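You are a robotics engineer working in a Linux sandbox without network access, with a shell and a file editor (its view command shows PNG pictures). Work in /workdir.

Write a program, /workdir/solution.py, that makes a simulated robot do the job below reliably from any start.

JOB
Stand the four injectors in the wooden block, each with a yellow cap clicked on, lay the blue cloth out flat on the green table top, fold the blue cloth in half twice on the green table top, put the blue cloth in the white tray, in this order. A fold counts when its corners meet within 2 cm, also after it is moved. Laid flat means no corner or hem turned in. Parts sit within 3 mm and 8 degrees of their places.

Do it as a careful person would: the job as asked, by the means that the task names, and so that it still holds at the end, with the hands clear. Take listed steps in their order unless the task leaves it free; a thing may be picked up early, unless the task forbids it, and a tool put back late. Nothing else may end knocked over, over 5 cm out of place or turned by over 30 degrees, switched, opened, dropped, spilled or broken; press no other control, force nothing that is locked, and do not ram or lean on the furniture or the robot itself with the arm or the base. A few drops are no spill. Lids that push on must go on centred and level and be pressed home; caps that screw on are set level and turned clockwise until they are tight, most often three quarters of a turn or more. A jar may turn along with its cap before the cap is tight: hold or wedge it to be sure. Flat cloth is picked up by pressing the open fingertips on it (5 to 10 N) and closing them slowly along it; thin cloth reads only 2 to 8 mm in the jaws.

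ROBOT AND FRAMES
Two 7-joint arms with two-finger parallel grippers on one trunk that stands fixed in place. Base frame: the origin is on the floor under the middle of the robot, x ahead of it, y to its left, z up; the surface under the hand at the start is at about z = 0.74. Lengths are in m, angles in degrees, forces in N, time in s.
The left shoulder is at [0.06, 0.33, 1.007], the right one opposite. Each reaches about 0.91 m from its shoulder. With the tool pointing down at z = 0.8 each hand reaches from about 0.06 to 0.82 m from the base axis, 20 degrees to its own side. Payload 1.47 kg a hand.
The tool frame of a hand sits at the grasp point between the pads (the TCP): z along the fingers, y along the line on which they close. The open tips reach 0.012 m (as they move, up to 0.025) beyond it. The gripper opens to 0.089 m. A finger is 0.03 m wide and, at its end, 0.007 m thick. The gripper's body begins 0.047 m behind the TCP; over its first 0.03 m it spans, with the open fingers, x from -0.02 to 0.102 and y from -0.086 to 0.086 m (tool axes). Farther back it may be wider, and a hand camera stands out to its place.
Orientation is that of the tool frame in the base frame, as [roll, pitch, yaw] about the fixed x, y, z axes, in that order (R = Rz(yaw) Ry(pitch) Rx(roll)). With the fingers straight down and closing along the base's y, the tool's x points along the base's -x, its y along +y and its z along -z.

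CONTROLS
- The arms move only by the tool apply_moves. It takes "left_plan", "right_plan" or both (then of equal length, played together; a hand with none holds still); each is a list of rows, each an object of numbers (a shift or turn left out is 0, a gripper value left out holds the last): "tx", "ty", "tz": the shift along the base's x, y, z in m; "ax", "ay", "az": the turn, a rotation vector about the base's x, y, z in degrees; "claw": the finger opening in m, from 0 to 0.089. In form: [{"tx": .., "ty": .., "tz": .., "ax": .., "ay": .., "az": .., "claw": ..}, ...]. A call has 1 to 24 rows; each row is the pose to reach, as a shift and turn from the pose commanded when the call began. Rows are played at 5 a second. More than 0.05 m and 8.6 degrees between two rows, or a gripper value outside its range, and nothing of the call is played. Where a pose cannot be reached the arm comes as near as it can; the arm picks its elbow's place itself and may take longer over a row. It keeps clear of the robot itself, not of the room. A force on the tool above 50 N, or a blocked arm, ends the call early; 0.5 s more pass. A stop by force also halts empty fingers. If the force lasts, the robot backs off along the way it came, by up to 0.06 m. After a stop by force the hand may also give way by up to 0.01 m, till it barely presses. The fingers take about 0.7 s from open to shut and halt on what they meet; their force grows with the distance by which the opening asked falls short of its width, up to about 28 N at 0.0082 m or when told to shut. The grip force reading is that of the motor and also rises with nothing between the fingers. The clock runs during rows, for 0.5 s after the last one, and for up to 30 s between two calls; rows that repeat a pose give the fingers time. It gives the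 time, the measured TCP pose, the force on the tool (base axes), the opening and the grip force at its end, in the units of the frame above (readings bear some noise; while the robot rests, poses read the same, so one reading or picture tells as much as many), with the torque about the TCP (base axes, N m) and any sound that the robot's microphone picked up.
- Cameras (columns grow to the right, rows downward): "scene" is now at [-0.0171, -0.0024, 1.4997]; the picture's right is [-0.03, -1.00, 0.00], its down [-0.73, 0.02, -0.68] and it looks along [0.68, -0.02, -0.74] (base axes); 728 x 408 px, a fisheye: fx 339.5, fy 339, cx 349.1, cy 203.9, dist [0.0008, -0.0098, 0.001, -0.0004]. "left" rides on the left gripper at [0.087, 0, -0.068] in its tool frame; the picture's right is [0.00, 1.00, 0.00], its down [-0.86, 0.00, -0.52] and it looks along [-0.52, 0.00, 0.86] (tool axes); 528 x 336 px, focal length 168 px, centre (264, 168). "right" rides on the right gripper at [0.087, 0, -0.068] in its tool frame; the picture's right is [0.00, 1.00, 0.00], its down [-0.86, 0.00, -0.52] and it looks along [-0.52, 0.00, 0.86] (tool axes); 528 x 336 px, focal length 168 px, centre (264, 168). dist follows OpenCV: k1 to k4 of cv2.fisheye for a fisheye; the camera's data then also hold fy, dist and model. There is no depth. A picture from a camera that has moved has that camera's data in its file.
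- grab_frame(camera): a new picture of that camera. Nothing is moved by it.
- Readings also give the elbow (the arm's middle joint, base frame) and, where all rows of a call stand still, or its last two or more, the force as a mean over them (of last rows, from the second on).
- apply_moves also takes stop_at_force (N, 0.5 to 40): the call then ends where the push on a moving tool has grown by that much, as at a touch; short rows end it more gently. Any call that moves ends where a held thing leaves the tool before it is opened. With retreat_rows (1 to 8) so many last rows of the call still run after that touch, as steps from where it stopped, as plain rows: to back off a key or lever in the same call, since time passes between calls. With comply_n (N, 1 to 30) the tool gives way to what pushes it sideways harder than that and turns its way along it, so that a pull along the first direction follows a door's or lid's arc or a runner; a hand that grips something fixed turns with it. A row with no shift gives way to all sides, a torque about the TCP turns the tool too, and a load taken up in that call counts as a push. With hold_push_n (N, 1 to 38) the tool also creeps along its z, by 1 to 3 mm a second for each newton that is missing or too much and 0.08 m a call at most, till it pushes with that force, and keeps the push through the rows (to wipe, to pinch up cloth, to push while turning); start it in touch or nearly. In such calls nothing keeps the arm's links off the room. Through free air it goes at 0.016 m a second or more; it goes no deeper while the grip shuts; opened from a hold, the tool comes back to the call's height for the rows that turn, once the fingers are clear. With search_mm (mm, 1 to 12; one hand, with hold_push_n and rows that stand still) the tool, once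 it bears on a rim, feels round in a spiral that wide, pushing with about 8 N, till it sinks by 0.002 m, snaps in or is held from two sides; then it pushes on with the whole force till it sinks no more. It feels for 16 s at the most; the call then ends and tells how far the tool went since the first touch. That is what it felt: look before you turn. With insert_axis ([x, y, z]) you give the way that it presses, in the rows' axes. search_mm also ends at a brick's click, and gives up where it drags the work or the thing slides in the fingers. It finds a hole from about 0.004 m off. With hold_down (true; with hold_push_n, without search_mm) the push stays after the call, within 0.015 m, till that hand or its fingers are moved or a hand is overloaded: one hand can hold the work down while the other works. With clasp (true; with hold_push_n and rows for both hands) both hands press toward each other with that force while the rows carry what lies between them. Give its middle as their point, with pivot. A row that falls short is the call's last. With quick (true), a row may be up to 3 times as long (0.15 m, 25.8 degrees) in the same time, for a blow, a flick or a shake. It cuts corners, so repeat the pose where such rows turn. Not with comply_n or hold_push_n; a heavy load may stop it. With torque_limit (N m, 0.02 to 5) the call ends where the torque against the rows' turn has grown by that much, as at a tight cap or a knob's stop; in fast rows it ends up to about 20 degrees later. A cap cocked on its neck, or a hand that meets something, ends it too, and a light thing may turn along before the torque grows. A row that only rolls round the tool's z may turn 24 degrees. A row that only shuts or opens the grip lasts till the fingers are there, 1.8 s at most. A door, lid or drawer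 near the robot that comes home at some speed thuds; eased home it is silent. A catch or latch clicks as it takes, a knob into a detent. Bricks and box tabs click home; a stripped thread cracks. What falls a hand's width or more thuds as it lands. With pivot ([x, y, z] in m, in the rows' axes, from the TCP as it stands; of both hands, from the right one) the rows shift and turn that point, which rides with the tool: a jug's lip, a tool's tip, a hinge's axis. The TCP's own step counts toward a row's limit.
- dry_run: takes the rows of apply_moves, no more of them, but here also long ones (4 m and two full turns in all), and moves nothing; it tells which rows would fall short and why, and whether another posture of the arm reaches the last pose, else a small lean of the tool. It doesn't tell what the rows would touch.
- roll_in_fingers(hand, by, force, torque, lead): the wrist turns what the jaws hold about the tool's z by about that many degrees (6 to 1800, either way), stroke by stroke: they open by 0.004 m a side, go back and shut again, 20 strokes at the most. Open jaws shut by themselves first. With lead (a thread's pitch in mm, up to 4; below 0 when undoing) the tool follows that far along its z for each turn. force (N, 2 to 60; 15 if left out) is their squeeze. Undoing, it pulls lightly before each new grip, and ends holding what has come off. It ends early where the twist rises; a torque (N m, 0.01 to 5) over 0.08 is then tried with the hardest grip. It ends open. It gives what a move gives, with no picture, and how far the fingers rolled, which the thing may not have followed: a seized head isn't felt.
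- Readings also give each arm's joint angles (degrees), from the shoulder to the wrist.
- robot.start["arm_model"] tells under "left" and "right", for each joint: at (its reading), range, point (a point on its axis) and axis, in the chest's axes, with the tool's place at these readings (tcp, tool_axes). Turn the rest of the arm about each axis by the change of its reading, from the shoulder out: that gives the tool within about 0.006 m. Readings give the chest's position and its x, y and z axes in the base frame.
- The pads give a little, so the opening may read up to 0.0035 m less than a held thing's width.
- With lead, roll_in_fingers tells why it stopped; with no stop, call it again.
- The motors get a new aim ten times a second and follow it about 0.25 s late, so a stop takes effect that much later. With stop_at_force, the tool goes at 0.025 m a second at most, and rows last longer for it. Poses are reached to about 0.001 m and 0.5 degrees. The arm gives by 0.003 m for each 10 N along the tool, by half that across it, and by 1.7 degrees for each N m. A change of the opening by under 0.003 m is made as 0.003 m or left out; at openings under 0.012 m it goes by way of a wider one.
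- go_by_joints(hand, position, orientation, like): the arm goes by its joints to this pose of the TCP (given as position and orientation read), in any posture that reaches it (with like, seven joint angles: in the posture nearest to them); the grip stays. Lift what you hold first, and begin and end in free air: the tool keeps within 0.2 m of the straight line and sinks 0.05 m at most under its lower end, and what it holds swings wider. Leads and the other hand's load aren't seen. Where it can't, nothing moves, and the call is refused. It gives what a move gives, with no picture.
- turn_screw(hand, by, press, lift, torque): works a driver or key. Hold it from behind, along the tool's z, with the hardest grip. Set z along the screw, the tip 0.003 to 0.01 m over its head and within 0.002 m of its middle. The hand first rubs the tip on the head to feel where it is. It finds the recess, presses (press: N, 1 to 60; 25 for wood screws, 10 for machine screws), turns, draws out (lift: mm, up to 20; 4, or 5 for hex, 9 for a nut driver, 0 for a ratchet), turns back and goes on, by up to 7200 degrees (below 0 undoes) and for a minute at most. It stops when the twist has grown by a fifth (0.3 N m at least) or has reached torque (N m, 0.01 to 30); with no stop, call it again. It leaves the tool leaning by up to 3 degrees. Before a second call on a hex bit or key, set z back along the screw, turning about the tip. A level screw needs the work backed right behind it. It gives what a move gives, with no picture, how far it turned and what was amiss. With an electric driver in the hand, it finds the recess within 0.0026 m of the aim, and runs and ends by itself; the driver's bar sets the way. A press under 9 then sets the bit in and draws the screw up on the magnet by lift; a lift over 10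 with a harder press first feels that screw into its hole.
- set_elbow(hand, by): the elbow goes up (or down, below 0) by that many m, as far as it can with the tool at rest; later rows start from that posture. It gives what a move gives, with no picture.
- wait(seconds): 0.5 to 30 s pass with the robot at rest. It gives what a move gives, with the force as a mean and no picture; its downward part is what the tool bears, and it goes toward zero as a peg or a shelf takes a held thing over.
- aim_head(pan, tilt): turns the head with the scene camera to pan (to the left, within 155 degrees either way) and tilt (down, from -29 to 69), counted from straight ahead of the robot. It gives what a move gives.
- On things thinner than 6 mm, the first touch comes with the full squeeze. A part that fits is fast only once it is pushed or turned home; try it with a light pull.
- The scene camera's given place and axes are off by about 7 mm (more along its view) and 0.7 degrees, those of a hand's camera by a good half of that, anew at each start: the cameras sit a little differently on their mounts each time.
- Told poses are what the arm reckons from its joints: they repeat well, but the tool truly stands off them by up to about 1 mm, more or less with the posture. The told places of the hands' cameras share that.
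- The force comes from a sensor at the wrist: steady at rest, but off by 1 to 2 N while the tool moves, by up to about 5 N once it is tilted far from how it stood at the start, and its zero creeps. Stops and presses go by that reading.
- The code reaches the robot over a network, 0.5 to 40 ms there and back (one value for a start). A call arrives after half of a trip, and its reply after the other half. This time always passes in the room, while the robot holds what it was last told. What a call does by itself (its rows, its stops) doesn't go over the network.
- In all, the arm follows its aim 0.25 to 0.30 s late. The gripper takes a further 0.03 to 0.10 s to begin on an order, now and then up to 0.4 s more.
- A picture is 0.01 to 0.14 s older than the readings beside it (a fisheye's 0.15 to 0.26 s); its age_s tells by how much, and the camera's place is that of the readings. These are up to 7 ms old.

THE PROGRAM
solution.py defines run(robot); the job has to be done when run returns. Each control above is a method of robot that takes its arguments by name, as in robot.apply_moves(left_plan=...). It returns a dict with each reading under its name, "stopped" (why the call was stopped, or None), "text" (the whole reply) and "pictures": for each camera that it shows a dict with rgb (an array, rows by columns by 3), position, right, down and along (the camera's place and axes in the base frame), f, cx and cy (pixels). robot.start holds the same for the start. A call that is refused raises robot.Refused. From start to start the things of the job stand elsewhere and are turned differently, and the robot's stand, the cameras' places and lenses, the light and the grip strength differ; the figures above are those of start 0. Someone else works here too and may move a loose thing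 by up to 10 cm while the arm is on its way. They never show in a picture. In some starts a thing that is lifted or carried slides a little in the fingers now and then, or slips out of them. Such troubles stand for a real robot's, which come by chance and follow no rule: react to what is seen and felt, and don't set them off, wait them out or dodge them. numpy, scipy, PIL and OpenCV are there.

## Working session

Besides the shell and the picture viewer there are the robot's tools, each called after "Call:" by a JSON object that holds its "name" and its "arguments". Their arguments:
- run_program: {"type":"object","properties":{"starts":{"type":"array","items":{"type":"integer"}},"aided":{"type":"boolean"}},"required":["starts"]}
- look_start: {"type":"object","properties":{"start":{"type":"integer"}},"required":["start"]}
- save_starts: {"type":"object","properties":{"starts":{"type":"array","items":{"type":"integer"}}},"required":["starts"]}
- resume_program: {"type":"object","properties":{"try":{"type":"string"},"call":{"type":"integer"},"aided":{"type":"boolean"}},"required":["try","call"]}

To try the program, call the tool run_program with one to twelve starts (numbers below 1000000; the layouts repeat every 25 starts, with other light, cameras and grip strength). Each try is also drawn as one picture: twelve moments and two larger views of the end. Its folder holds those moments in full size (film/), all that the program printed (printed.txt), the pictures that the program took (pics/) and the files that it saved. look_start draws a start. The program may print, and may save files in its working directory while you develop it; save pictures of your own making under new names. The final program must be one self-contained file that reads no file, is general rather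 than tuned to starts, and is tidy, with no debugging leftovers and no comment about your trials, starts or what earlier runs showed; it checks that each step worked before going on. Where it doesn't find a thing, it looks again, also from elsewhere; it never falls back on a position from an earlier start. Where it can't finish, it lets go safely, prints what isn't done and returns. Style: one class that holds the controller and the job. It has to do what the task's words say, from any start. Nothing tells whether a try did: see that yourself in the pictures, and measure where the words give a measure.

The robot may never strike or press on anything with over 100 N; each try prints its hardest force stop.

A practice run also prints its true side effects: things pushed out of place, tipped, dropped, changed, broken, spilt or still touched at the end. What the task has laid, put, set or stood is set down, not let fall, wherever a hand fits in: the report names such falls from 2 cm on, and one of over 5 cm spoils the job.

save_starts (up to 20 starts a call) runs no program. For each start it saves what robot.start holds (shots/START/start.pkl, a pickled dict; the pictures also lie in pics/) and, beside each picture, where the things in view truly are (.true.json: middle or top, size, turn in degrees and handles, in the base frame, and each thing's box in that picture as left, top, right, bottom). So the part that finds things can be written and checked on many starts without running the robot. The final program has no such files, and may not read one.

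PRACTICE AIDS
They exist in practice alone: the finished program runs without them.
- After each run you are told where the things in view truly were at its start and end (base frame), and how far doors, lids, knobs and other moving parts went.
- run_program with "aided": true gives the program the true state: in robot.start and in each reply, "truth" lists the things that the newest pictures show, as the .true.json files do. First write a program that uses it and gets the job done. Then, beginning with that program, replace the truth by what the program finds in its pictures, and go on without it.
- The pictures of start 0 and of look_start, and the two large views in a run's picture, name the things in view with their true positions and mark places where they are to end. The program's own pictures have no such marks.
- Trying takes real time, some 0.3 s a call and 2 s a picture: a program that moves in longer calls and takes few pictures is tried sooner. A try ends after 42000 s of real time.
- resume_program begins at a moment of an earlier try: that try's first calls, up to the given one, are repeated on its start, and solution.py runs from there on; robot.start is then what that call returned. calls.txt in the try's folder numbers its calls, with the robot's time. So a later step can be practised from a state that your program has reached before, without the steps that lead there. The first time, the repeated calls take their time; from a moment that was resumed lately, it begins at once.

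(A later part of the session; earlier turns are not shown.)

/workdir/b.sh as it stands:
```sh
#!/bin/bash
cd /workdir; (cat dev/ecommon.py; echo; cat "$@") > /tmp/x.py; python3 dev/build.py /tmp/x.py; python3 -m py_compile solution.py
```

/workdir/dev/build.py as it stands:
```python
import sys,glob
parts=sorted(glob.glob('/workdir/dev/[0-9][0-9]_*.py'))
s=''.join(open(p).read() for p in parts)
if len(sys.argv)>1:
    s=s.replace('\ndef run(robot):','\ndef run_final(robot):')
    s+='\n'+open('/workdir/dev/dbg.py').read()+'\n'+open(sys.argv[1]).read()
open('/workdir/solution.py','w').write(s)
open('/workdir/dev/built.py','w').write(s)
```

```bash
cd /workdir; cat dev/14_cloth.py; cat dev/06_cloth.py; cat g.sh; cat q.txt
```

```text
    # ------------------------------------------------------------------ handling the cloth

    def choose_spot(self):
        """The roomiest place near the table's front edge for the cloth to lie flat."""
        scene, board = self.scene, self.scene.boxes["board"]
        grid = level_grid(at(board.top + [0.1, -0.4, 0], scene.table + 0.008), (0.3, 0.4), 0.005)
        views = [self.watch("right", at(board.top + [0.08, side, 0], scene.table + 0.36), grid[20:-20:20, 20:-20:20].reshape(-1, 3), attitude(0, -15))
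                 for side in (-0.55, -0.4)]
        taken = ndimage.binary_dilation(evidence(views, "gaudy", grid)[0] > 0.45) & (inside_by(scene.edges, grid) > 0.02)
        taken |= np.min([box_distance(box, grid) for box in scene.boxes.values()], axis=0) < 0.003
        room = ndimage.distance_transform_cdt(~taken, metric="chessboard") * 0.005 - CLOTH / 2
        brink = np.abs(inside_by(scene.edges, grid) - CLOTH / 2 - 0.022)
        score = np.minimum(room, 0.04) - 2 * brink - 0.05 * np.abs(grid[..., 1] - board.top[1] + 0.35)
        self.taken = grid[taken]
        self.spot = at(grid[np.unravel_index(np.argmax(score), score.shape)], scene.table)
        if DEBUG: print('spot', self.spot - board.top, room.flat[np.argmax(score)])

    def see_cloth(self, hand="right", near=None, whole=True):
        """Look at the cloth from above, and from other places if it is not all in view."""
        near, cloth = self.spot if near is None else near, None
        for shift in ((0, 0), (0, -0.25), (0.15, 0), (0, 0.15)):
            middle = at(near + at(shift, 0) if cloth is None else cloth.middle, self.scene.table)
            targets = middle + lattice((-0.17, 0, 0.17), (-0.22, 0, 0.22), [0])
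            back = min(0.7 - middle[0], 0)
            views = [self.watch(hand, middle + [back, side, 0.37], targets, attitude(0, -15)) for side in (0.06, -0.06)]
            cloth = find_cloth(views, self.scene)
            if cloth is not None and (not whole or cloth.whole and apart(cloth.middle, middle) < 0.2):
                break
        if cloth is None:
            raise Trouble("the blue cloth is not to be seen on the table")
        cloth.views = views
        return cloth

    def awkwardness(self, hand, poses, opening):
        """The arm's worst strain at some poses, and much more where the hand lacks room there."""
        points = placed(gripper_points(opening), poses)
        fingers = gripper_points(opening)[:, 2] > -0.02
        points[:, fingers, 2] = np.maximum(points[:, fingers, 2], self.scene.table + 0.009)
        gap = clearance(obstacles(self.scene), points).min()
        return max(0.9, *(strain(self.posture(hand, *pose)) for pose in poses)) + 500 * max(0.01 - gap, 0)

    def pinch_pose(self, hand, spot, yaw, opening, pitches=range(-32, 25, 8)):
        """How awkward it is to have both open fingertips just above the table at a spot, and the best pose for it."""
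        options = []
        for pitch in pitches:
            axes = attitude(yaw, pitch)
            place = at(spot, self.scene.table + 0.009 + 0.012 * abs(axes[2, 0])) - axes[:, 2] * tip_reach(opening)
            options.append((self.awkwardness(hand, [(place, axes), (place + UP * 0.07, axes)], opening) + abs(pitch) / 40, (place, axes)))
        return min(options, key=lambda option: option[0])

    def part_arms(self):
        """Take both hands out to their sides, whichever of them is in the other's way."""
        for hand in ("right", "left", "right"):
            self.park(hand)

    def come_down(self, poses, opening):
        """Bring the hands to poses just above the cloth, from their own sides if they meet closely; tell whether they got there."""
        if not all(within_reach(self.posture(hand, *pose), 25) for hand, pose in poses.items()):
            return False
        spare = max(0.16 - np.ptp([place[1] for place, _ in poses.values()]), 0) / 2 * (len(poses) - 1)
        middle = np.mean([place for place, _ in poses.values()], axis=0)
        above = {hand: self.leaning(hand, place + [0, SIDE[hand] * spare, 0.07] + (place - middle) * 3 * spare, axes) for hand, (place, axes) in poses.items()}
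        order = sorted(poses, key=lambda hand: apart(self.position(hand), self.spot))
        for hands in (order, order[::-1]):
            if all(self.travel(hand, above[hand], opening) for hand in hands):
                self.follow({hand: [(place + UP * 0.04, axes)] * bool(spare) + [(place, axes)] for hand, (place, axes) in poses.items()}, step=0.02)
                if all(np.linalg.norm(self.position(hand) - poses[hand][0]) < 0.012 for hand in poses):
                    return True
            self.part_arms()
        return False

    def gather(self, hands, force):
        """Press the open fingertips down, and close them slowly along what they rest on."""
        self.call("apply_moves", **{hand + "_plan": [{}] * 3 for hand in hands}, hold_push_n=force)
        for _ in range(4):
            openings = [*np.arange(min(map(self.width, hands)) - 0.007, 0.0125, -0.007), 0, 0, 0, 0]
            rows = [{"claw": float(width), "tx": 0.0002 * (-1) ** index} for index, width in enumerate(openings)]
            if not self.call("apply_moves", **{hand + "_plan": rows for hand in hands}, hold_push_n=force)["stopped"]:
                break

    def pinch(self, spots, opening=0.046, force=9, tries=3, widths=(0.0015, 0.0095)):
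        """Press the open fingertips on the cloth and close them along it; spots gives each hand its place and yaw."""
        hands = list(spots)
        for wider, aside in ((0, 0), (0.007, 0.003), (0.014, -0.003))[:tries]:
            options = {hand: self.pinch_pose(hand, spot + heading(yaw + 90) * aside, yaw, opening + wider, *pitches)
                       for hand, (spot, yaw, *pitches) in spots.items() if hand in hands}
            if max(cost for cost, _ in options.values()) > 4 or not self.come_down({hand: options[hand][1] for hand in hands}, opening + wider):
                return False
            self.gather(hands, force)
            self.follow({hand: [self.position(hand) + UP * 0.012] for hand in hands}, step=0.01)
            if DEBUG: print('  #%d pinch' % self.n, {hand: ((self.tips(hand) - self.spot).round(3), round(spots[hand][1]), self.width(hand)) for hand in hands})
            hands = [hand for hand in hands if not widths[0] < self.width(hand) < widths[1]]
            if not hands:
                return True
            self.let_go(*hands)
        return False

    def tips(self, hand):
        """Where the shut fingertips are."""
        return self.position(hand) + TIP * self.axes(hand)[:, 2]

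    def has_cloth(self, *hands):
        return all(0.0008 < self.width(hand) < 0.02 for hand in hands)

    def pinch_tip(self, hand, tip, inward, goal, depth=0.031):
        """The spot for a ridge along the middle of a tip, with the yaw from which its heading turns best to the goal."""
        spot, turn = tip + inward * depth, wrap(goal - bearing(inward))
        azimuth = self.azimuth(hand, spot)
        turn += azimuth - self.azimuth(hand, self.spot)
        self.facing[hand] = min((0, 180), key=lambda flip: max(abs(wrap(bearing(inward) + flip - azimuth) + part * turn) for part in (0, 1)))
        return {hand: (spot, bearing(inward) + self.facing[hand])}

    def carry(self, paths, headings, step=0.03, roll=0.0, slant=0.0):
        """Lead the fingertips through their points, the held cloth turned to these headings as far as the wrists allow."""
        poses = {}
        for hand, path in paths.items():
            axes, azimuth = self.axes(hand), self.azimuth(hand, self.position(hand))
            yaw = azimuth + wrap(bearing(axes[:, 0] + np.cross(axes[:, 1], -UP)) - azimuth)
            yaw += wrap(headings[hand] + self.facing[hand] - yaw)
            yaws = [np.clip(yaw, *(self.azimuth(hand, point) + np.array([-155, 155]))) for point in path]
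            poses[hand] = [self.leaning(hand, point, trailing(yaw, roll, slant), TIP) for point, yaw in zip(path, yaws)]
        self.follow(poses, step=step)
        return self.has_cloth(*paths)

    def lift(self, hands, by):
        self.follow({hand: [self.leaning(hand, self.tips(hand) + by, self.axes(hand), TIP)] for hand in hands}, step=0.02)

    def let_go(self, *hands, opening=0.03):
        self.grip(hands, opening)
        backs = {hand: self.position(hand) - self.axes(hand)[:, 2] * 0.045 for hand in hands}
        self.follow({hand: [back, back + UP * 0.05] for hand, back in backs.items()}, step=0.02)

    def release(self):
        """Bring the cloth down well within the table, if a hand still has it, and let go."""
        hands = [hand for hand in HANDS if self.has_cloth(hand)]
        for hand in set(HANDS) - set(hands):
            self.park(hand)
        if hands and max(self.tips(hand)[2] for hand in hands) > self.scene.table + 0.03:
            middle = np.mean([self.tips(hand) for hand in hands], axis=0)
            ways = at(self.spot + [0.03, -0.03, 0], middle[2]) - middle, self.spot + [0.03, -0.03, 0.025] - middle
            self.follow({hand: [self.position(hand) + way for way in ways] for hand in hands}, step=0.03)
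        if hands:
            self.let_go(*hands)
        if "left" in hands:
            self.park("left")

    def tighten(self, most):
        """Draw the hands apart until the cloth between them is taut; give half their distance."""
        way = unit(self.position("left") - self.position("right"))
        self.call("wait", seconds=0.5)
        rest = (self.force("right") - self.force("left")) @ way / 2
        while True:
            half = np.linalg.norm(self.tips("left") - self.tips("right")) / 2
            pull = (self.force("right") - self.force("left")) @ way / 2 - rest
            if DEBUG: print('   taut %.4f %.2f' % (half, pull), self.width("left"), self.width("right"))
            if pull > 0.8 or half > most or not self.has_cloth(*HANDS):
                return half
            if not self.follow({hand: [self.position(hand) + way * SIDE[hand] * 0.003] for hand in HANDS}):
                return half

    def clear_until(self, start, end):
        """The farthest point on the way from start to end that leaves room for the fingers."""
        points = start + np.linspace(0, 1, 41)[:, None] * (end - start)
        room = np.minimum(np.linalg.norm(points[:, None, :2] - self.taken[:, :2], axis=2).min(axis=1) - 0.03, inside_by(self.scene.edges, points) - 0.012)
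        blocked = np.flatnonzero(room < min(room[0], 0))
        return points[blocked[0] - 1] if len(blocked) else end

    def stroke_poses(self, hand, start, end, way, lean):
        """The poses with the shut fingertips just above the ends of a stroke, broadside to a direction and leaning that way."""
        options = []
        for shorter, side, tilt in product((0, 0.02, 0.04, 0.06), (90, -90), (lean, lean - 15, lean - 30)):
            axes = spin(np.cross(UP, [max(way[0], 0), way[1], 0]) * np.radians(tilt)) @ attitude(bearing(way) + side)
            poses = [self.leaning(hand, at(spot, self.scene.table + 0.009), axes, TIP) for spot in (start - way * shorter, end)]
            twist = abs(wrap(bearing(way) + side - self.azimuth(hand, start)))
            options.append((self.awkwardness(hand, poses, 0.0) + 40 * shorter + (lean - tilt) / 40 + twist / 400, poses))
        return min(options, key=lambda option: option[0])[1]

    def sweep(self, paths, force=7):
        """Press the shut fingertips on the cloth at the first poses of their paths, and draw them along the others."""
        if not self.come_down({hand: path[0] for hand, path in paths.items()}, 0.0):
            return
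        self.call("apply_moves", **{hand + "_plan": [{}] * 3 for hand in paths}, hold_push_n=force)
        self.follow({hand: [(place + UP * (self.position(hand) - path[0][0]), axes) for place, axes in path[1:]] for hand, path in paths.items()},
                    step=0.015, hold_push_n=force, stop_at_force=18)
        if DEBUG: print('  #%d drag' % self.n, *[(hand[0], ((paths[hand][0][0] - self.spot)[:2] * 1000).round(), ((self.tips(hand) - self.spot) * 1000).round(), self.force(hand).round()) for hand in paths], self.state["stopped"] or '')
        self.lift(paths, UP * 0.07)

    def drag(self, strokes):
        """Draw the cloth along in straight strokes; strokes gives each hand its start and end."""
        middle, paths = np.mean([start for start, _ in strokes.values()], axis=0), {}
        for hand, (start, end) in strokes.items():
            way, lean = (start - middle, 12) if len(strokes) > 1 else (end - start, 0)
            paths[hand] = self.stroke_poses(hand, start, self.clear_until(start, end), unit(at(way, 0)), lean)
        self.sweep(paths)

    def rim_spot(self, cloth, way):
        """A place on the table just within the cloth's rim, as far out in a direction as there is one."""
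        outline = cloth.outline[inside_by(self.scene.edges, cloth.outline) > 0]
        offsets = outline - cloth.middle
        rim = outline[np.argmax(offsets @ way - 0.3 * np.abs(offsets @ np.cross(UP, way)))]
        return rim + inward_from(cloth, rim) * 0.02

    def fetch(self, cloth):
        """Drag the cloth by its rim across its spot, or lift it there from the tray or the board."""
        if min(box_distance(box, cloth.middle) for box in self.scene.boxes.values()) > 0.04:
            way = unit(at(self.spot + [0.04, 0, 0] - cloth.middle, 0))
            self.drag({"right": (self.rim_spot(cloth, heading(bearing(way) + 20)), self.spot + [0.04, 0, 0] + way * 0.09)})
            return
        self.park("right")
        spot = min((cloth.middle, *(cloth.middle + cloth.corners) / 2), key=lambda spot: self.pinch_pose("left", spot, 0, 0.046)[0])
        self.facing["left"] = 0
        if self.pinch({"left": (spot, 0)}, widths=(0.0015, 0.02)):
            self.carry({"left": [spot + [-0.03, -0.03, 0.3], self.spot + [0.15, 0, 0.3], self.spot + [0, -0.1, 0.02]]}, {"left": 0})

    def pull_out(self, cloth, direction, other=None):
        """Draw two places of the cloth's rim, opposite ones if no other is named, toward where they belong when it lies flat."""
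        ways = dict(zip(HANDS, (heading(direction), heading(direction + 180 if other is None else other))))
        self.drag({hand: (self.rim_spot(cloth, way), self.spot + way * (CLOTH / 2 - 0.012) / np.abs(way).max()) for hand, way in ways.items()})

    def take_edge(self, cloth, edge):
        """Pinch the two corners at the ends of an edge."""
        spots = {}
        for hand, tip in zip(HANDS, edge):
            spots.update(self.pinch_tip(hand, tip, inward_from(cloth, tip), -SIDE[hand] * 135))
        return self.pinch(spots)

    def carry_edge(self, middles, half, turn=0.0):
        """Lead the middle of the edge that the hands hold through these points, turned so far from lying across."""
        return self.carry({hand: [middle + heading(turn + 90) * SIDE[hand] * half for middle in middles] for hand in HANDS},
                          {hand: turn - SIDE[hand] * 135 for hand in HANDS})

    def lay_flat(self):
        """Let the cloth hang from two corners in front of the table, and draw it on over the edge, which combs it out."""
        left, right = map(self.tips, HANDS)
        half, turn = min(apart(left, right) / 2 - 0.005, 0.118), wrap(bearing(left - right) - 90)
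        middle, brink = at((left + right) / 2, self.spot[2]), self.spot - [inside_by(self.scene.edges, self.spot), 0, 0]
        self.lift(HANDS, UP * 0.04)
        for part in (0.0, 0.33, 0.67, 1.0):
            if not self.carry_edge([middle + (self.spot - middle) * part + UP * (0.15 + 0.18 * part)], half, turn * (1 - part)):
                return False
        half = self.tighten(0.15)
        path = [(-0.035, 0.33), (-0.035, 0.14), (0.04, 0.07), (0.14, 0.03), (0.25, 0.012)]
        return self.carry_edge([brink + [x, 0, z] for x, z in path] + [self.spot + [0.135, 0, 0.005]], half)

    def shake_out(self, cloth):
        """Let the cloth hang from one corner, so that its folds fall open, and draw it on to the table again."""
        tip = min(cloth.corners, key=lambda corner: corner[0] + corner[1])
        if self.pinch(self.pinch_tip("right", tip, inward_from(cloth, tip), 90), 0.04, 5):
            path = [(0, -0.08, 0.2), (0, 0.08, 0.46), (0, 0.08, 0.4), (0.02, -0.05, 0.15), (0.03, -0.2, 0.02)]
            self.carry({"right": [self.spot + point for point in path]}, {"right": 90})

    def turn_cloth(self, cloth, way):
        """Turn the cloth on the table by a quarter, to the left (1) or to the right (-1)."""
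        paths = {}
        for hand in HANDS:
            radius = SIDE[hand] * np.clip(extent(cloth, cloth.middle, heading(90 - 45 * way) * SIDE[hand]) - 0.04, 0.07, 0.15)
            paths[hand] = [self.leaning(hand, at(middle + heading(90 + turn) * radius, self.scene.table + 0.009),
                                        attitude(self.azimuth(hand, self.spot) + turn), TIP)
                           for middle, turn in zip(np.linspace(cloth.middle, self.spot, 7), np.linspace(-45, 45, 7) * way)]
        self.sweep(paths)

    def wipe_hem(self, cloth):
        """Slide the cloth's near side out over the table's edge and back, which turns out a hem that lies under it."""
        starts = cloth.middle + (edge_of(cloth, -1) - cloth.middle) * [0.55, 0.7, 0]
        self.drag({hand: (start, start - [0.1, 0, 0]) for hand, start in zip(HANDS, starts)})
        self.release()
        self.pull_out(self.see_cloth(), 45, -45)

    def spread_cloth(self, folded):
        """Pull the cloth out, comb it over the table's edge, wipe out its hems and square it up, until it lies flat at its spot."""
        squares, pulls, combs, wipes, diagonal, way, combed = 0, 0, 0, 0, 0, 0, np.nan
        targets = self.spot + np.array([heading(angle) for angle in (-135, -45, 45, 135)]) * CLOTH / np.sqrt(2)
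        for step in range(100):
            cloth = self.see_cloth()
            misses, edge = np.linalg.norm(cloth.corners - targets, axis=1), best_edge(cloth, combed)
            ready = edge and (pulls >= 4 or cloth.share > 0.7) and edge.cost < 2.2 + 0.1 * pulls ** 2
            if DEBUG: print('  flat %.4f' % unflatness(cloth), (misses * 1000).round(), edge and (round(edge.cost, 1), round(edge.turn)))
            if unflatness(cloth) < min(0.0055 + 0.001 * squares + 0.0005 * combs, 0.0105) and misses.max() < 0.025:
                return cloth
            if apart(cloth.middle, self.spot) > 0.14:
                self.fetch(cloth)
            elif folded or pulls > 8:
                self.shake_out(cloth)
                folded, pulls, combed = False, 0, np.nan
            elif cloth.share > (0.8 if squares < 2 else 0.92) and misses.max() < 0.08 and squares < 4:
                diagonal = 1 - diagonal if squares else np.argmax(misses[:2] + misses[2:])
                self.pull_out(cloth, 45 + 90 * diagonal)
                squares += 1
            elif combs and not pulls and wipes < 4 and cloth.share > 0.8 and unflatness(cloth) < 0.05:
                way = way or np.sign(np.argmax(np.linalg.norm(cloth.corners - cloth.frame, axis=1)) - 1.5)
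                self.turn_cloth(cloth, way)
                self.release()
                self.wipe_hem(self.see_cloth())
                squares, wipes, combed = 1, wipes + 1, combed + 90 * way
            elif ready and abs(edge.turn) > 105:
                self.turn_cloth(cloth, -np.sign(edge.turn))
                pulls, combed = pulls + 1, combed - 90 * np.sign(edge.turn)
            elif ready and self.take_edge(cloth, edge.ends):
                self.lay_flat()
                squares, pulls, combs, wipes, way, combed = 0, 0, combs + 1, 0, 0, 0
            else:
                self.release()
                self.pull_out(cloth, (25, 160, 70, 115)[step % 4])
                pulls += 1
            self.release()
        raise Trouble("the blue cloth does not come to lie flat")

# ---------------------------------------------------------------------- the cloth's outline

def find_cloth(views, scene):
    """The patch of the table that all views show blue: its points, outline and share of the whole cloth."""
    step = 0.002
    grid = level_grid(at(scene.boxes["board"].top + [0.15, -0.38, 0], scene.table + 0.003), (0.4, 0.56), step)
    shown, count = np.ones(grid.shape[:2]), np.zeros(grid.shape[:2])
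    for view in views:
        pixels = project(view, grid)
        seen = sample(view.free, pixels) > 0.99
        shown, count = np.where(seen, np.minimum(shown, sample(view.maps["cloth"], pixels)), shown), count + seen
    mask = (shown > 0.5) & (count > 0) & (inside_by(scene.edges, grid) > -0.015) & (box_distance(scene.boxes["basket"], grid) > 0.03)
    labels, _ = ndimage.label(ndimage.binary_opening(mask))
    sizes = np.bincount(labels.ravel())[1:]
    if not len(sizes) or sizes.max() * step ** 2 < 0.04 * CLOTH ** 2:
        return None
    mask = ndimage.binary_fill_holes(labels == 1 + np.argmax(sizes))
    columns, rows = max(cv2.findContours(mask.astype(np.uint8), cv2.RETR_EXTERNAL, cv2.CHAIN_APPROX_NONE)[0], key=len)[:, 0].T
    cloth = Record(points=grid[mask], outline=grid[rows, columns], share=mask.sum() * (step / CLOTH) ** 2,
                   whole=count[ndimage.binary_dilation(mask, iterations=2)].min() > 0)
    cloth.middle = cloth.points.mean(axis=0)
    box = cv2.boxPoints(cv2.minAreaRect(cloth.outline[:, :2].astype(np.float32)))
    cloth.frame = np.array(sorted((at(corner, grid[0, 0, 2]) for corner in box), key=lambda corner: bearing(corner - cloth.middle)))
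    sides = [unit(b - a) for a, b in zip(cloth.frame, np.roll(cloth.frame, -1, axis=0))]
    cloth.corners = np.array([cloth.outline[np.argmax(cloth.outline @ (before - after))] for before, after in zip(np.roll(sides, 1, axis=0), sides)])
    return cloth


def inward_from(cloth, tip, reach=0.06):
    """The direction from a tip of the outline into the cloth."""
    return unit(cloth.points[np.linalg.norm(cloth.points - tip, axis=1) < reach].mean(axis=0) - tip)


def edge_of(cloth, way):
    """The two far (1) or near (-1) corners, the left one first."""
    corners = cloth.corners[np.argsort(-way * cloth.corners[:, 0])[:2]]
    return corners[np.argsort(-corners[:, 1])]


def crease_of(cloth):
    """The middle of the folded cloth's left side, and the direction in which that side faces."""
    outward, middle = heading(wrap(bearing(cloth.frame[1] - cloth.frame[0]), 90) + 90), cloth.frame.mean(axis=0)
    return middle + outward * extent(cloth, middle, outward), outward


def extent(cloth, start, way):
    """How far the cloth reaches from a place in a direction."""
    offsets = cloth.outline - start
    return (offsets @ way)[np.abs(offsets @ np.cross(UP, way)) < 0.02].max(initial=0)


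def sharp_tips(cloth):
    """The tips of the outline, clockwise, each with the angle that the cloth fills around it."""
    outline = cloth.outline[::2]
    distances = np.linalg.norm(outline[:, None, :2] - cloth.points[::3, :2], axis=2)
    area = 3 * cloth.share * CLOTH ** 2 / len(cloth.points)
    angles = np.mean([(distances < reach).sum(axis=1) * area / (np.pi * reach ** 2) * 360 for reach in (0.025, 0.05)], axis=0)
    near = np.linalg.norm(outline[:, None] - outline, axis=2) < 0.03
    tips = [(outline[index], angles[index]) for index in range(len(outline))
            if angles[index] < 145 and index == np.argmin(np.where(near[index], angles, 360))]
    return sorted(tips, key=lambda tip: -bearing(tip[0] - cloth.middle))


def whole_edges(cloth):
    """Pairs of tips that may be the ends of one side, each with a cost; the left end first, as seen from the cloth."""
    edges = []
    for (left, left_angle), (right, right_angle) in permutations(sharp_tips(cloth), 2):
        outward = np.cross(UP, unit(right - left))
        beyond = ((cloth.points - left) @ outward > 0.01).mean()
        cost = abs(apart(left, right) - CLOTH) / 0.02 + (abs(left_angle - 100) + abs(right_angle - 100)) / 20 + beyond / 0.04
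        edges.append(Record(ends=(left, right), turn=bearing(outward), cost=cost))
    return edges


def best_edge(cloth, combed):
    """The likeliest whole side, or None; one that faces the robot counts less, and so does the one last combed from."""
    edges = whole_edges(cloth)
    for edge in edges:
        edge.cost += 1.0 * (abs(edge.turn) > 105) + 2.5 * (abs(wrap(edge.turn - combed)) < 45)
    return min(edges, key=lambda edge: edge.cost, default=None)


def unflatness(cloth):
    """How far the outline falls short of the whole square: at its corners, in its size, or on average along two sides."""
    sizes = np.linalg.norm(cloth.frame[:2] - cloth.frame[1:3], axis=1)
    missing = sizes.prod() - cloth.share * CLOTH ** 2
    return max(np.linalg.norm(cloth.corners - cloth.frame, axis=1).max(), CLOTH + 0.003 - sizes.min(), missing / (2 * CLOTH))


def misfold(cloth, size):
    """How far the sides of the outline differ from those of a cloth folded to this depth and width."""
    sides = [np.linalg.norm(corners - np.roll(corners, -1, axis=0), axis=1).reshape(2, 2) for corners in (cloth.corners, cloth.frame)]
    return np.abs(np.vstack(sides) - size - 0.003).max()


def is_folded(cloth, within):
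    return misfold(cloth, (CLOTH / 2, CLOTH / 2)) < within


#!/bin/bash
for r in "$@"; do for d in /workdir/runs/${r}_*; do echo "== ${d##*/}"; grep -E "^>|STOP|SHORT|Error|other arm" $d/log.txt | sed -E 's/ +/ /g; s/\[ /[/g; s/ \]/]/g; s/^> //' | cut -c1-200; done; done
{79:[dict(to=0.02,up=0.005)],80:[dict(op=0.086)],81:[dict(dn=0.03)],82:[dict(op=0.052)]}
```

```bash
cd /workdir; cat dev/00_head.py dev/dbg.py dev/ecommon.py
```

```text
"""Stand four capped injectors in the block, then spread, fold and put away the blue cloth."""
from functools import lru_cache
from itertools import combinations, permutations, product
from types import SimpleNamespace as Record

import cv2
import numpy as np
from scipy import ndimage
from scipy.optimize import least_squares, minimize
from scipy.spatial.transform import Rotation

STEPS = ("stand the injectors in the block with their caps clicked on", "lay the blue cloth out flat",
         "fold it in half twice", "put it in the white tray")
HANDS = ("left", "right")
OTHER = {"left": "right", "right": "left"}
SIDE = {"left": 1.0, "right": -1.0}
UP = np.array([0.0, 0.0, 1.0])
DOWN = np.diag([1.0, -1.0, -1.0])
OPEN = 0.089
TIP = 0.025
CLOTH = 0.31
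ROOMY, TIGHT = 0.0028, 0.001
CAMERA_AT = np.array([0.087, 0.0, -0.068])
CAMERA_AXES = np.array([[0.0, 1.0, 0.0], [-0.8557, 0.0, -0.5175], [-0.5175, 0.0, 0.8557]]).T
TABLE_COLOUR = np.array([86, 110, 90], np.float32)


class Trouble(Exception):
    """A step could not be done."""


# ---------------------------------------------------------------------- geometry

def unit(v):
    v = np.asarray(v, float)
    return v / max(np.linalg.norm(v), 1e-12)


def apart(a, b):
    """The level distance between two places."""
    return float(np.hypot(a[0] - b[0], a[1] - b[1]))


def heading(degrees):
    return np.array([np.cos(np.radians(degrees)), np.sin(np.radians(degrees)), 0.0])


def bearing(v):
    return float(np.degrees(np.arctan2(v[1], v[0])))


def wrap(degrees, period=360.0):
    return (degrees + period / 2) % period - period / 2


def at(xy, z):
    return np.array([xy[0], xy[1], z], float)


def spin(vector):
    """The rotation matrix of a rotation vector in radians."""
    return cv2.Rodrigues(np.asarray(vector, float))[0]


def attitude(yaw, pitch=0.0, roll=0.0):
    """Tool axes, counted from fingers down and camera ahead; a pitch below 0 points the fingers ahead."""
    return Rotation.from_euler("ZYX", [yaw, pitch, roll], degrees=True).as_matrix() @ DOWN


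def trailing(yaw, roll, slant=0.0):
    """Tool axes rolled to let a cloth trail from the fingers, which slant toward the camera within the cloth's plane."""
    return Rotation.from_euler("ZXY", [yaw, roll, -slant], degrees=True).as_matrix() @ DOWN


def tip_reach(opening):
    """How far the fingertips stand beyond the TCP at this opening."""
    return -0.030 + np.sqrt(0.055 ** 2 - (opening / 2 - 0.009) ** 2)


def arm_chain(model, joints):
    """The tool's place and axes in the chest's frame, the Jacobian and the joints' places, at these joint angles."""
    turn, shift, points, axes = np.eye(3), np.zeros(3), [], []
    for point, axis, change in zip(model.point, model.axis, np.radians(joints - model.at)):
        points.append(turn @ point + shift)
        axes.append(turn @ axis)
        turn = turn @ spin(axis * change)
        shift = points[-1] - turn @ point
    place = turn @ model.tcp + shift
    return place, turn @ model.tool_axes.T, np.hstack([np.cross(axes, place - points), axes]).T, points


def strain(joints):
    """0 for a posture at ease, 1 and more near a joint's end, full stretch or the straight wrist."""
    if joints is None:
        return np.inf
    return max(0.0, (-joints[1] - 30) / 35, (joints[3] - 130) / 30, (75 - joints[3]) / 35,
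               (abs(joints[4]) - 60) / 60, (50 - joints[5]) / 30, (joints[5] - 125) / 30,
               (abs(joints[6]) - 125) / 40)


def within_reach(joints, elbow=58):
    return joints is not None and elbow < joints[3] < 164

import time, pickle, builtins, os
np.set_printoptions(precision=4,suppress=True,linewidth=200,legacy='1.25')
_log=open('log.txt','w')
def print(*a,**k): builtins.print(*a,file=_log,flush=True,**k)
START=int(os.getcwd().split('start')[-1]) if 'start' in os.getcwd() else 0
DEBUG=1
class Dbg(Job):
    truth=None; n=0; limit=900; dumps=0
    def call(s,name,**k):
        s.n+=1
        if s.n>s.limit: raise RuntimeError('call limit')
        o=Job.call(s,name,**k)
        if o.get('truth'):
            s.truth=o['truth']
            for t in s.truth: s.seen[t['name'],tuple(t.get('centre',()))]=t
        if o.get('stopped') and not k.get('stop_at_force'): print('  #%d STOP'%s.n,name,o['stopped'])
        for line in o['text'].split('\n'):
            if line.strip() and line!='taken' and not line.startswith(('stopped in','left_','right_','clock','chest','head pan','left joints','right joints','truth','stops so far','hardest press')): print('  #%d TEXT'%s.n,line[:300])
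        return o
    def follow(s,paths,**k):
        ok=Job.follow(s,paths,**k)
        if not ok and not s.state.get('stopped') and max(np.linalg.norm(s.position(h)-(p[-1][0] if isinstance(p[-1],tuple) else p[-1])) for h,p in paths.items())>0.012:
            for h in paths: print('  #%d SHORT'%s.n,h,paths[h][-1][0],s.position(h),s.joints(h))
        return ok
    def true(s,n): return [t for t in (s.truth or s.robot.start.get('truth') or []) if t['name']==n]
    def survey(s):
        Job.survey(s); sc=s.scene; b=sc.boxes['board'].top
        T=[t for t in s.seen.values()] if s.truth else []
        I=lambda v:'(%s)'%','.join('%d'%round(x) for x in v)
        out=[]
        for t in sc.things:
            if t.seat[0]=='loose':
                e=''
                c=[x for x in T if t.kind in x['name'] and 'board' not in x['name']]
                if c:
                    x=min(c,key=lambda x:np.linalg.norm(t.place-x['centre'])); d=np.linalg.norm(t.place-x['centre'])
                    if 0.03>d>0.0045: e+='!err%d'%(d*1000)
                    if abs(np.degrees(np.arccos(np.clip(t.axis[2],-1,1)))-x['tilt'])>12 and d<0.03: e+='!tilt%d'%x['tilt']
                out.append(t.kind[0]+I((t.place-b)*1000)+('^' if t.axis[2]>.9 else 'v' if t.axis[2]<-.9 else '%d'%bearing(t.axis))+e)
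        print('#%d S%d blk%s%.0f'%(s.n,len(sc.views),I((sc.boxes['block'].top-b)[:2]*1000),sc.boxes['block'].yaw),''.join(t.kind[0]+t.seat[0][0]+str(t.seat[1]) for t in sc.things if t.seat[0]!='loose'),*out)
        if s.dumps<getattr(s,'maxdumps',0) or len(sc.things)!=8 and s.dumps<3:
            s.dumps+=1; pickle.dump(dict(pics=[v.picture for v in sc.views],mount=s.mounts['left'],gain=s.gains['left'],truth=T,boxes=sc.boxes,edges=sc.edges,area=sc.area,heaps=sc.heaps,things=sc.things),open('survey%d.pkl'%s.n,'wb'))
        s.seen={}; s.save()
    def save(s):
        sc=Record(**{k:v for k,v in vars(s.scene).items() if k!='views'})
        pickle.dump(dict({k:v for k,v in vars(s).items() if k not in ('robot','state','scene','seen','truth','n','limit','cloth')},scene=sc),open('st%d.pkl'%s.n,'wb'))
    def load(s,f): vars(s).update(pickle.load(open('/workdir/runs/'+f+'.pkl','rb')))
    def take(s,p):
        A=lambda m:'(%d,%d,%d)'%tuple(Rotation.from_matrix(m@DOWN).as_euler('ZYX',degrees=True).round()); I=lambda v:'(%s)'%','.join('%d'%round(x*1000) for x in v); b=s.scene.boxes['board'].top
        print('  #%d TAKE'%s.n,p.thing.kind[0]+I(p.thing.place-b),'c%.1f'%p.cost,A(p.axes),'->',A(p.axes_there),I(p.goal.place-b),'E'*p.hold.endwise,I([p.hold.along,p.hold.local[0],p.hold.opening]))
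        return Job.take(s,p)
    seen={}
    def pic(s,c): return s.call('grab_frame',camera=c)['pictures'][c]
    def see_cloth(s,*a,**k):
        c=Job.see_cloth(s,*a,**k); t=s.true('blue cloth'); I=lambda v:'(%s)'%','.join('%d'%round(x*1000) for x in v)
        print('#%d %.0fs CLOTH %.3f'%(s.n,s.state['clock'],c.share),*([t[0]['lies_open'],t[0]['top_z'],'S%.0f'%(1000*spread(np.array(t[0]['own_corners'])))]+[I(k-s.spot) for k in t[0]['own_corners']] if t else []))
        g=level_grid(s.spot,(0.25,0.3),0.002); im=from_above(c.views[-1],g)[0].clip(0,255).astype(np.uint8).copy(); P=lambda p:tuple(int(x) for x in ((np.array(p)-g[0,0])[1::-1]/0.002).round())
        for k,a in sharp_tips(c): cv2.circle(im,P(k),2,(255,255,0) if a<120 else (0,0,0),1)
        for k in (t[0]['own_corners'] if t else []): cv2.circle(im,P(k),1,(255,0,0),-1)
        cv2.imwrite('c%04d.png'%s.n,im[::-1,::-1,::-1]); s.outline=c.outline; s.save()
        return c
    def cl(s,tag='',cam='scene'):
        s.pic(cam)
        for c in s.true('blue cloth'):
            print('#%d %.0f %s'%(s.n,s.state['clock'],tag),*['(%s)'%','.join('%d'%round(x*1000) for x in k-s.spot) for k in c['own_corners']],'w',s.width('left'),s.width('right'))
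            return np.array(c['own_corners'])
def spread(k): return max(np.linalg.norm(a-b) for a in k for b in k)
def polar(j,tag,out,hand='right'):
    j.pic(hand); K=np.array(j.true('blue cloth')[0]['own_corners']); R=K-K.mean(0)
    print('#%d %s S%.0f lat'%(j.n,tag,spread(K)*1000),*(R@np.cross(UP,out)*1000).round().astype(int),'rad',*(R@out*1000).round().astype(int),'z',*((K[:,2]-.74)*1000).round().astype(int),'at',*((K.mean(0)-j.spot)[:2]*1000).round().astype(int)); return K
def closeup(j,tip,out,hand='right',name=None):
    v=j.watch(hand,at(tip,tip[2]+0.12),tip+lattice((-.04,.04),(-.04,.04),[0]),attitude(bearing(-out),-15))
    g=tip+(level_grid(np.zeros(3),0.06,0.0005))@spin([0,0,np.radians(bearing(-out))]).T-out*0.02
    im=from_above(v,g)[0]; cv2.imwrite('k%04d.png'%j.n,np.clip(im*(130/np.percentile(im,70)),0,255).astype(np.uint8)[::-1,::-1,::-1])
```

```bash
cd /workdir; echo "{83:[dict(op=0.088,off=0.004)],84:[dict(op=0.088,off=-0.004)],85:[dict(op=0.080)],86:[dict(op=0.088)]}" > q.txt; ./b.sh dev/e40.py
```

```text
(no output)
```

Call:
{"name": "resume_program", "arguments": {"try": "070_start183", "call": 275, "aided": true}}

```text
start 183: the program ran to its end; ended at 639 s after 19 calls; force stops 0; side effects: none; picture: runs/083_start183/film.png
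truly, at the start (base frame, m): tested injector middle [0.498, 0.36, 0.765], turned 11.0 degrees; tested injector middle [0.67, 0.348, 0.802], turned -90.0 degrees; tested injector middle [0.67, 0.302, 0.802], turned -90.0 degrees; tested injector middle [0.67, 0.256, 0.802], turned -90.0 degrees; yellow dust cap middle [0.45, 0.322, 0.759], turned -179.0 degrees; yellow dust cap middle [0.485, 0.238, 0.759], turned 19.0 degrees; yellow dust cap middle [0.436, 0.252, 0.747], turned -178.0 degrees; blue cloth middle [0.559, -0.36, 0.761], its own corners [[0.61, -0.28, 0.741], [0.6, -0.404, 0.741], [0.508, -0.378, 0.741], [0.596, -0.277, 0.748]], 20% lying open; green table top top [0.77, 0.14, 0.74], turned -90.0 degrees; cloth tray top [0.84, 0.325, 0.744], turned -90.0 degrees; orange t-shirt middle [0.563, 0.605, 0.783], its own corners (two of the hem, then the upper outer ends) [[0.444, 0.605, 0.749], [0.602, 0.621, 0.745], [0.464, 0.49, 0.756], [0.485, 0.686, 0.749]], the middle of its top edge [0.691, 0.534, 0.746], 14% lying open; laundry tray middle [0.57, 0.597, 0.762], turned -90.0 degrees; red peg middle [0.785, -0.205, 0.746], turned -4.0 degrees
truly, at the end (base frame, m): tested injector middle [0.498, 0.36, 0.765], turned 11.0 degrees; yellow dust cap middle [0.485, 0.238, 0.759], turned 19.0 degrees; yellow dust cap middle [0.436, 0.252, 0.747], turned -178.0 degrees; blue cloth middle [0.536, 0.026, 0.745], its own corners [[0.474, -0.041, 0.742], [0.485, -0.086, 0.741], [0.44, -0.04, 0.741], [0.466, -0.03, 0.742]], 30% lying open; green table top top [0.77, 0.14, 0.74], turned -90.0 degrees; cloth tray top [0.84, 0.325, 0.744], turned -90.0 degrees; carrying block middle [0.572, 0.325, 0.777], turned -90.0 degrees; injector board middle [0.58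, 0.325, 0.77], turned -90.0 degrees; white tray middle [0.84, 0.325, 0.751], turned -90.0 degrees
```

Call:
{"name": "resume_program", "arguments": {"try": "070_start183", "call": 275, "aided": true}}

```text
start 183: the program ran to its end; ended at 635 s after 19 calls; force stops 0; side effects: none; picture: runs/084_start183/film.png
truly, at the start (base frame, m): tested injector middle [0.498, 0.36, 0.765], turned 11.0 degrees; tested injector middle [0.67, 0.348, 0.802], turned -90.0 degrees; tested injector middle [0.67, 0.302, 0.802], turned -90.0 degrees; tested injector middle [0.67, 0.256, 0.802], turned -90.0 degrees; yellow dust cap middle [0.45, 0.322, 0.759], turned -179.0 degrees; yellow dust cap middle [0.485, 0.238, 0.759], turned 19.0 degrees; yellow dust cap middle [0.436, 0.252, 0.747], turned -178.0 degrees; blue cloth middle [0.559, -0.36, 0.761], its own corners [[0.61, -0.28, 0.741], [0.6, -0.404, 0.741], [0.508, -0.378, 0.741], [0.596, -0.277, 0.748]], 20% lying open; green table top top [0.77, 0.14, 0.74], turned -90.0 degrees; cloth tray top [0.84, 0.325, 0.744], turned -90.0 degrees; orange t-shirt middle [0.563, 0.605, 0.783], its own corners (two of the hem, then the upper outer ends) [[0.444, 0.605, 0.749], [0.602, 0.621, 0.745], [0.464, 0.49, 0.756], [0.485, 0.686, 0.749]], the middle of its top edge [0.691, 0.534, 0.746], 14% lying open; laundry tray middle [0.57, 0.597, 0.762], turned -90.0 degrees; red peg middle [0.785, -0.205, 0.746], turned -4.0 degrees
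truly, at the end (base frame, m): tested injector middle [0.498, 0.36, 0.765], turned 11.0 degrees; yellow dust cap middle [0.485, 0.238, 0.759], turned 19.0 degrees; yellow dust cap middle [0.436, 0.252, 0.747], turned -178.0 degrees; blue cloth middle [0.539, 0.031, 0.749], its own corners [[0.482, -0.069, 0.741], [0.469, -0.039, 0.743], [0.462, -0.032, 0.746], [0.504, -0.051, 0.741]], 27% lying open; green table top top [0.77, 0.14, 0.74], turned -90.0 degrees; cloth tray top [0.84, 0.325, 0.744], turned -90.0 degrees; carrying block middle [0.572, 0.325, 0.777], turned -90.0 degrees; injector board middle [0.58, 0.325, 0.77], turned -90.0 degrees; white tray middle [0.84, 0.325, 0.751], turned -90.0 degrees
```

Call:
{"name": "resume_program", "arguments": {"try": "070_start183", "call": 275, "aided": true}}

```text
start 183: the program ran to its end; ended at 635 s after 19 calls; force stops 0; side effects: none; picture: runs/085_start183/film.png
truly, at the start (base frame, m): tested injector middle [0.498, 0.36, 0.765], turned 11.0 degrees; tested injector middle [0.67, 0.348, 0.802], turned -90.0 degrees; tested injector middle [0.67, 0.302, 0.802], turned -90.0 degrees; tested injector middle [0.67, 0.256, 0.802], turned -90.0 degrees; yellow dust cap middle [0.45, 0.322, 0.759], turned -179.0 degrees; yellow dust cap middle [0.485, 0.238, 0.759], turned 19.0 degrees; yellow dust cap middle [0.436, 0.252, 0.747], turned -178.0 degrees; blue cloth middle [0.559, -0.36, 0.761], its own corners [[0.61, -0.28, 0.741], [0.6, -0.404, 0.741], [0.508, -0.378, 0.741], [0.596, -0.277, 0.748]], 20% lying open; green table top top [0.77, 0.14, 0.74], turned -90.0 degrees; cloth tray top [0.84, 0.325, 0.744], turned -90.0 degrees; orange t-shirt middle [0.563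, 0.605, 0.783], its own corners (two of the hem, then the upper outer ends) [[0.444, 0.605, 0.749], [0.602, 0.621, 0.745], [0.464, 0.49, 0.756], [0.485, 0.686, 0.749]], the middle of its top edge [0.691, 0.534, 0.746], 14% lying open; laundry tray middle [0.57, 0.597, 0.762], turned -90.0 degrees; red peg middle [0.785, -0.205, 0.746], turned -4.0 degrees
truly, at the end (base frame, m): tested injector middle [0.498, 0.36, 0.765], turned 11.0 degrees; yellow dust cap middle [0.485, 0.238, 0.759], turned 19.0 degrees; yellow dust cap middle [0.436, 0.252, 0.747], turned -178.0 degrees; blue cloth middle [0.538, 0.028, 0.745], its own corners [[0.472, -0.049, 0.742], [0.464, -0.054, 0.745], [0.459, -0.047, 0.751], [0.47, -0.04, 0.741]], 26% lying open; green table top top [0.77, 0.14, 0.74], turned -90.0 degrees; cloth tray top [0.84, 0.325, 0.744], turned -90.0 degrees; carrying block middle [0.572, 0.325, 0.777], turned -90.0 degrees; injector board middle [0.58, 0.325, 0.77], turned -90.0 degrees; white tray middle [0.84, 0.325, 0.751], turned -90.0 degrees
```

Call:
{"name": "resume_program", "arguments": {"try": "041_start126", "call": 176, "aided": true}}

```text
start 126: the program ran to its end; ended at 410 s after 18 calls; force stops 0; side effects: none; picture: runs/086_start126/film.png
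truly, at the start (base frame, m): tested injector middle [0.57, 0.344, 0.802], turned -90.0 degrees; tested injector middle [0.57, 0.298, 0.802], turned -90.0 degrees; tested injector middle [0.57, 0.252, 0.802], turned -90.0 degrees; tested injector middle [0.57, 0.206, 0.802], turned -90.0 degrees; yellow dust cap middle [0.528, 0.278, 0.759], turned -95.0 degrees; yellow dust cap middle [0.524, 0.373, 0.759], turned 161.0 degrees; yellow dust cap middle [0.529, 0.33, 0.759], turned 143.0 degrees; yellow dust cap middle [0.407, 0.355, 0.759], turned 63.0 degrees; blue cloth middle [0.413, -0.366, 0.757], its own corners [[0.519, -0.292, 0.741], [0.479, -0.402, 0.741], [0.343, -0.378, 0.741], [0.331, -0.284, 0.741]], 29% lying open; green table top top [0.67, 0.09, 0.74], turned -90.0 degrees; cloth tray top [0.74, 0.275, 0.744], turned -90.0 degrees; carrying block middle [0.472, 0.275, 0.777], turned -90.0 degrees; injector board middle [0.48, 0.275, 0.77], turned -90.0 degrees; red peg middle [0.685, -0.255, 0.746], turned -4.0 degrees; yellow peg middle [0.685, -0.305, 0.746], turned 5.0 degrees
truly, at the end (base frame, m): blue cloth middle [0.487, -0.002, 0.744], its own corners [[0.412, -0.076, 0.742], [0.413, -0.076, 0.748], [0.408, -0.067, 0.741], [0.413, -0.076, 0.741]], 25% lying open; green table top top [0.67, 0.09, 0.74], turned -90.0 degrees; carrying block middle [0.472, 0.276, 0.777], turned -90.0 degrees; injector board middle [0.48, 0.275, 0.77], turned -90.0 degrees; white tray middle [0.74, 0.275, 0.751], turned -90.0 degrees; red peg middle [0.685, -0.255, 0.746], turned -4.0 degrees
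```

```bash
cd /workdir; ./g.sh 080 083 084 085 086
```

```text
== 080_start183
{'op': 0.086} lay [-1. -2.] w 4.0 4.0 z2 shut -39 -39 -44 -44 slip 0 -1 outer 13
hang (3,20,-10) (-3,14,-9) (8,10,-9) (0,0,0) end S11 (3,-3,1) (0,-7,3) (6,-5,6) (0,0,11)
== 083_start183
{'op': 0.088, 'off': 0.004} lay [-1. -2.] w 3.6 3.6 z3 shut -43 -42 -20 -48 slip 2 32 outer -1
hang (0,77,1) (-1,74,-1) (7,24,-34) (0,0,0) end S64 (26,10,2) (34,-1,2) (45,-46,1) (0,0,1)
== 084_start183
{'op': 0.088, 'off': -0.004} lay [-1. -2.] w 4.8 4.4 z2 shut -34 -29 -38 -38 slip 9 -1 outer 19
hang (50,15,-29) (19,14,-42) (10,9,-12) (0,0,0) end S46 (42,-19,1) (20,-37,1) (7,-7,3) (0,0,6)
== 085_start183
{'op': 0.08} lay [-1. -2.] w 13.3 3.6 z2 shut -34 -34 -29 -29 slip -1 -1 outer -5
hang (9,21,-1) (11,21,-7) (6,11,-10) (0,0,0) end S16 (11,7,1) (13,-2,2) (5,-7,5) (0,0,11)
== 086_start126
{'op': 0.088} lay [-1. -1.] w 3.9 3.9 z2 shut -37 -37 -31 -32 slip 0 1 outer -2
hang (3,34,-2) (0,24,-5) (-2,12,-4) (0,0,0) end S12 (-5,9,1) (0,0,1) (-1,0,2) (0,0,8)
```

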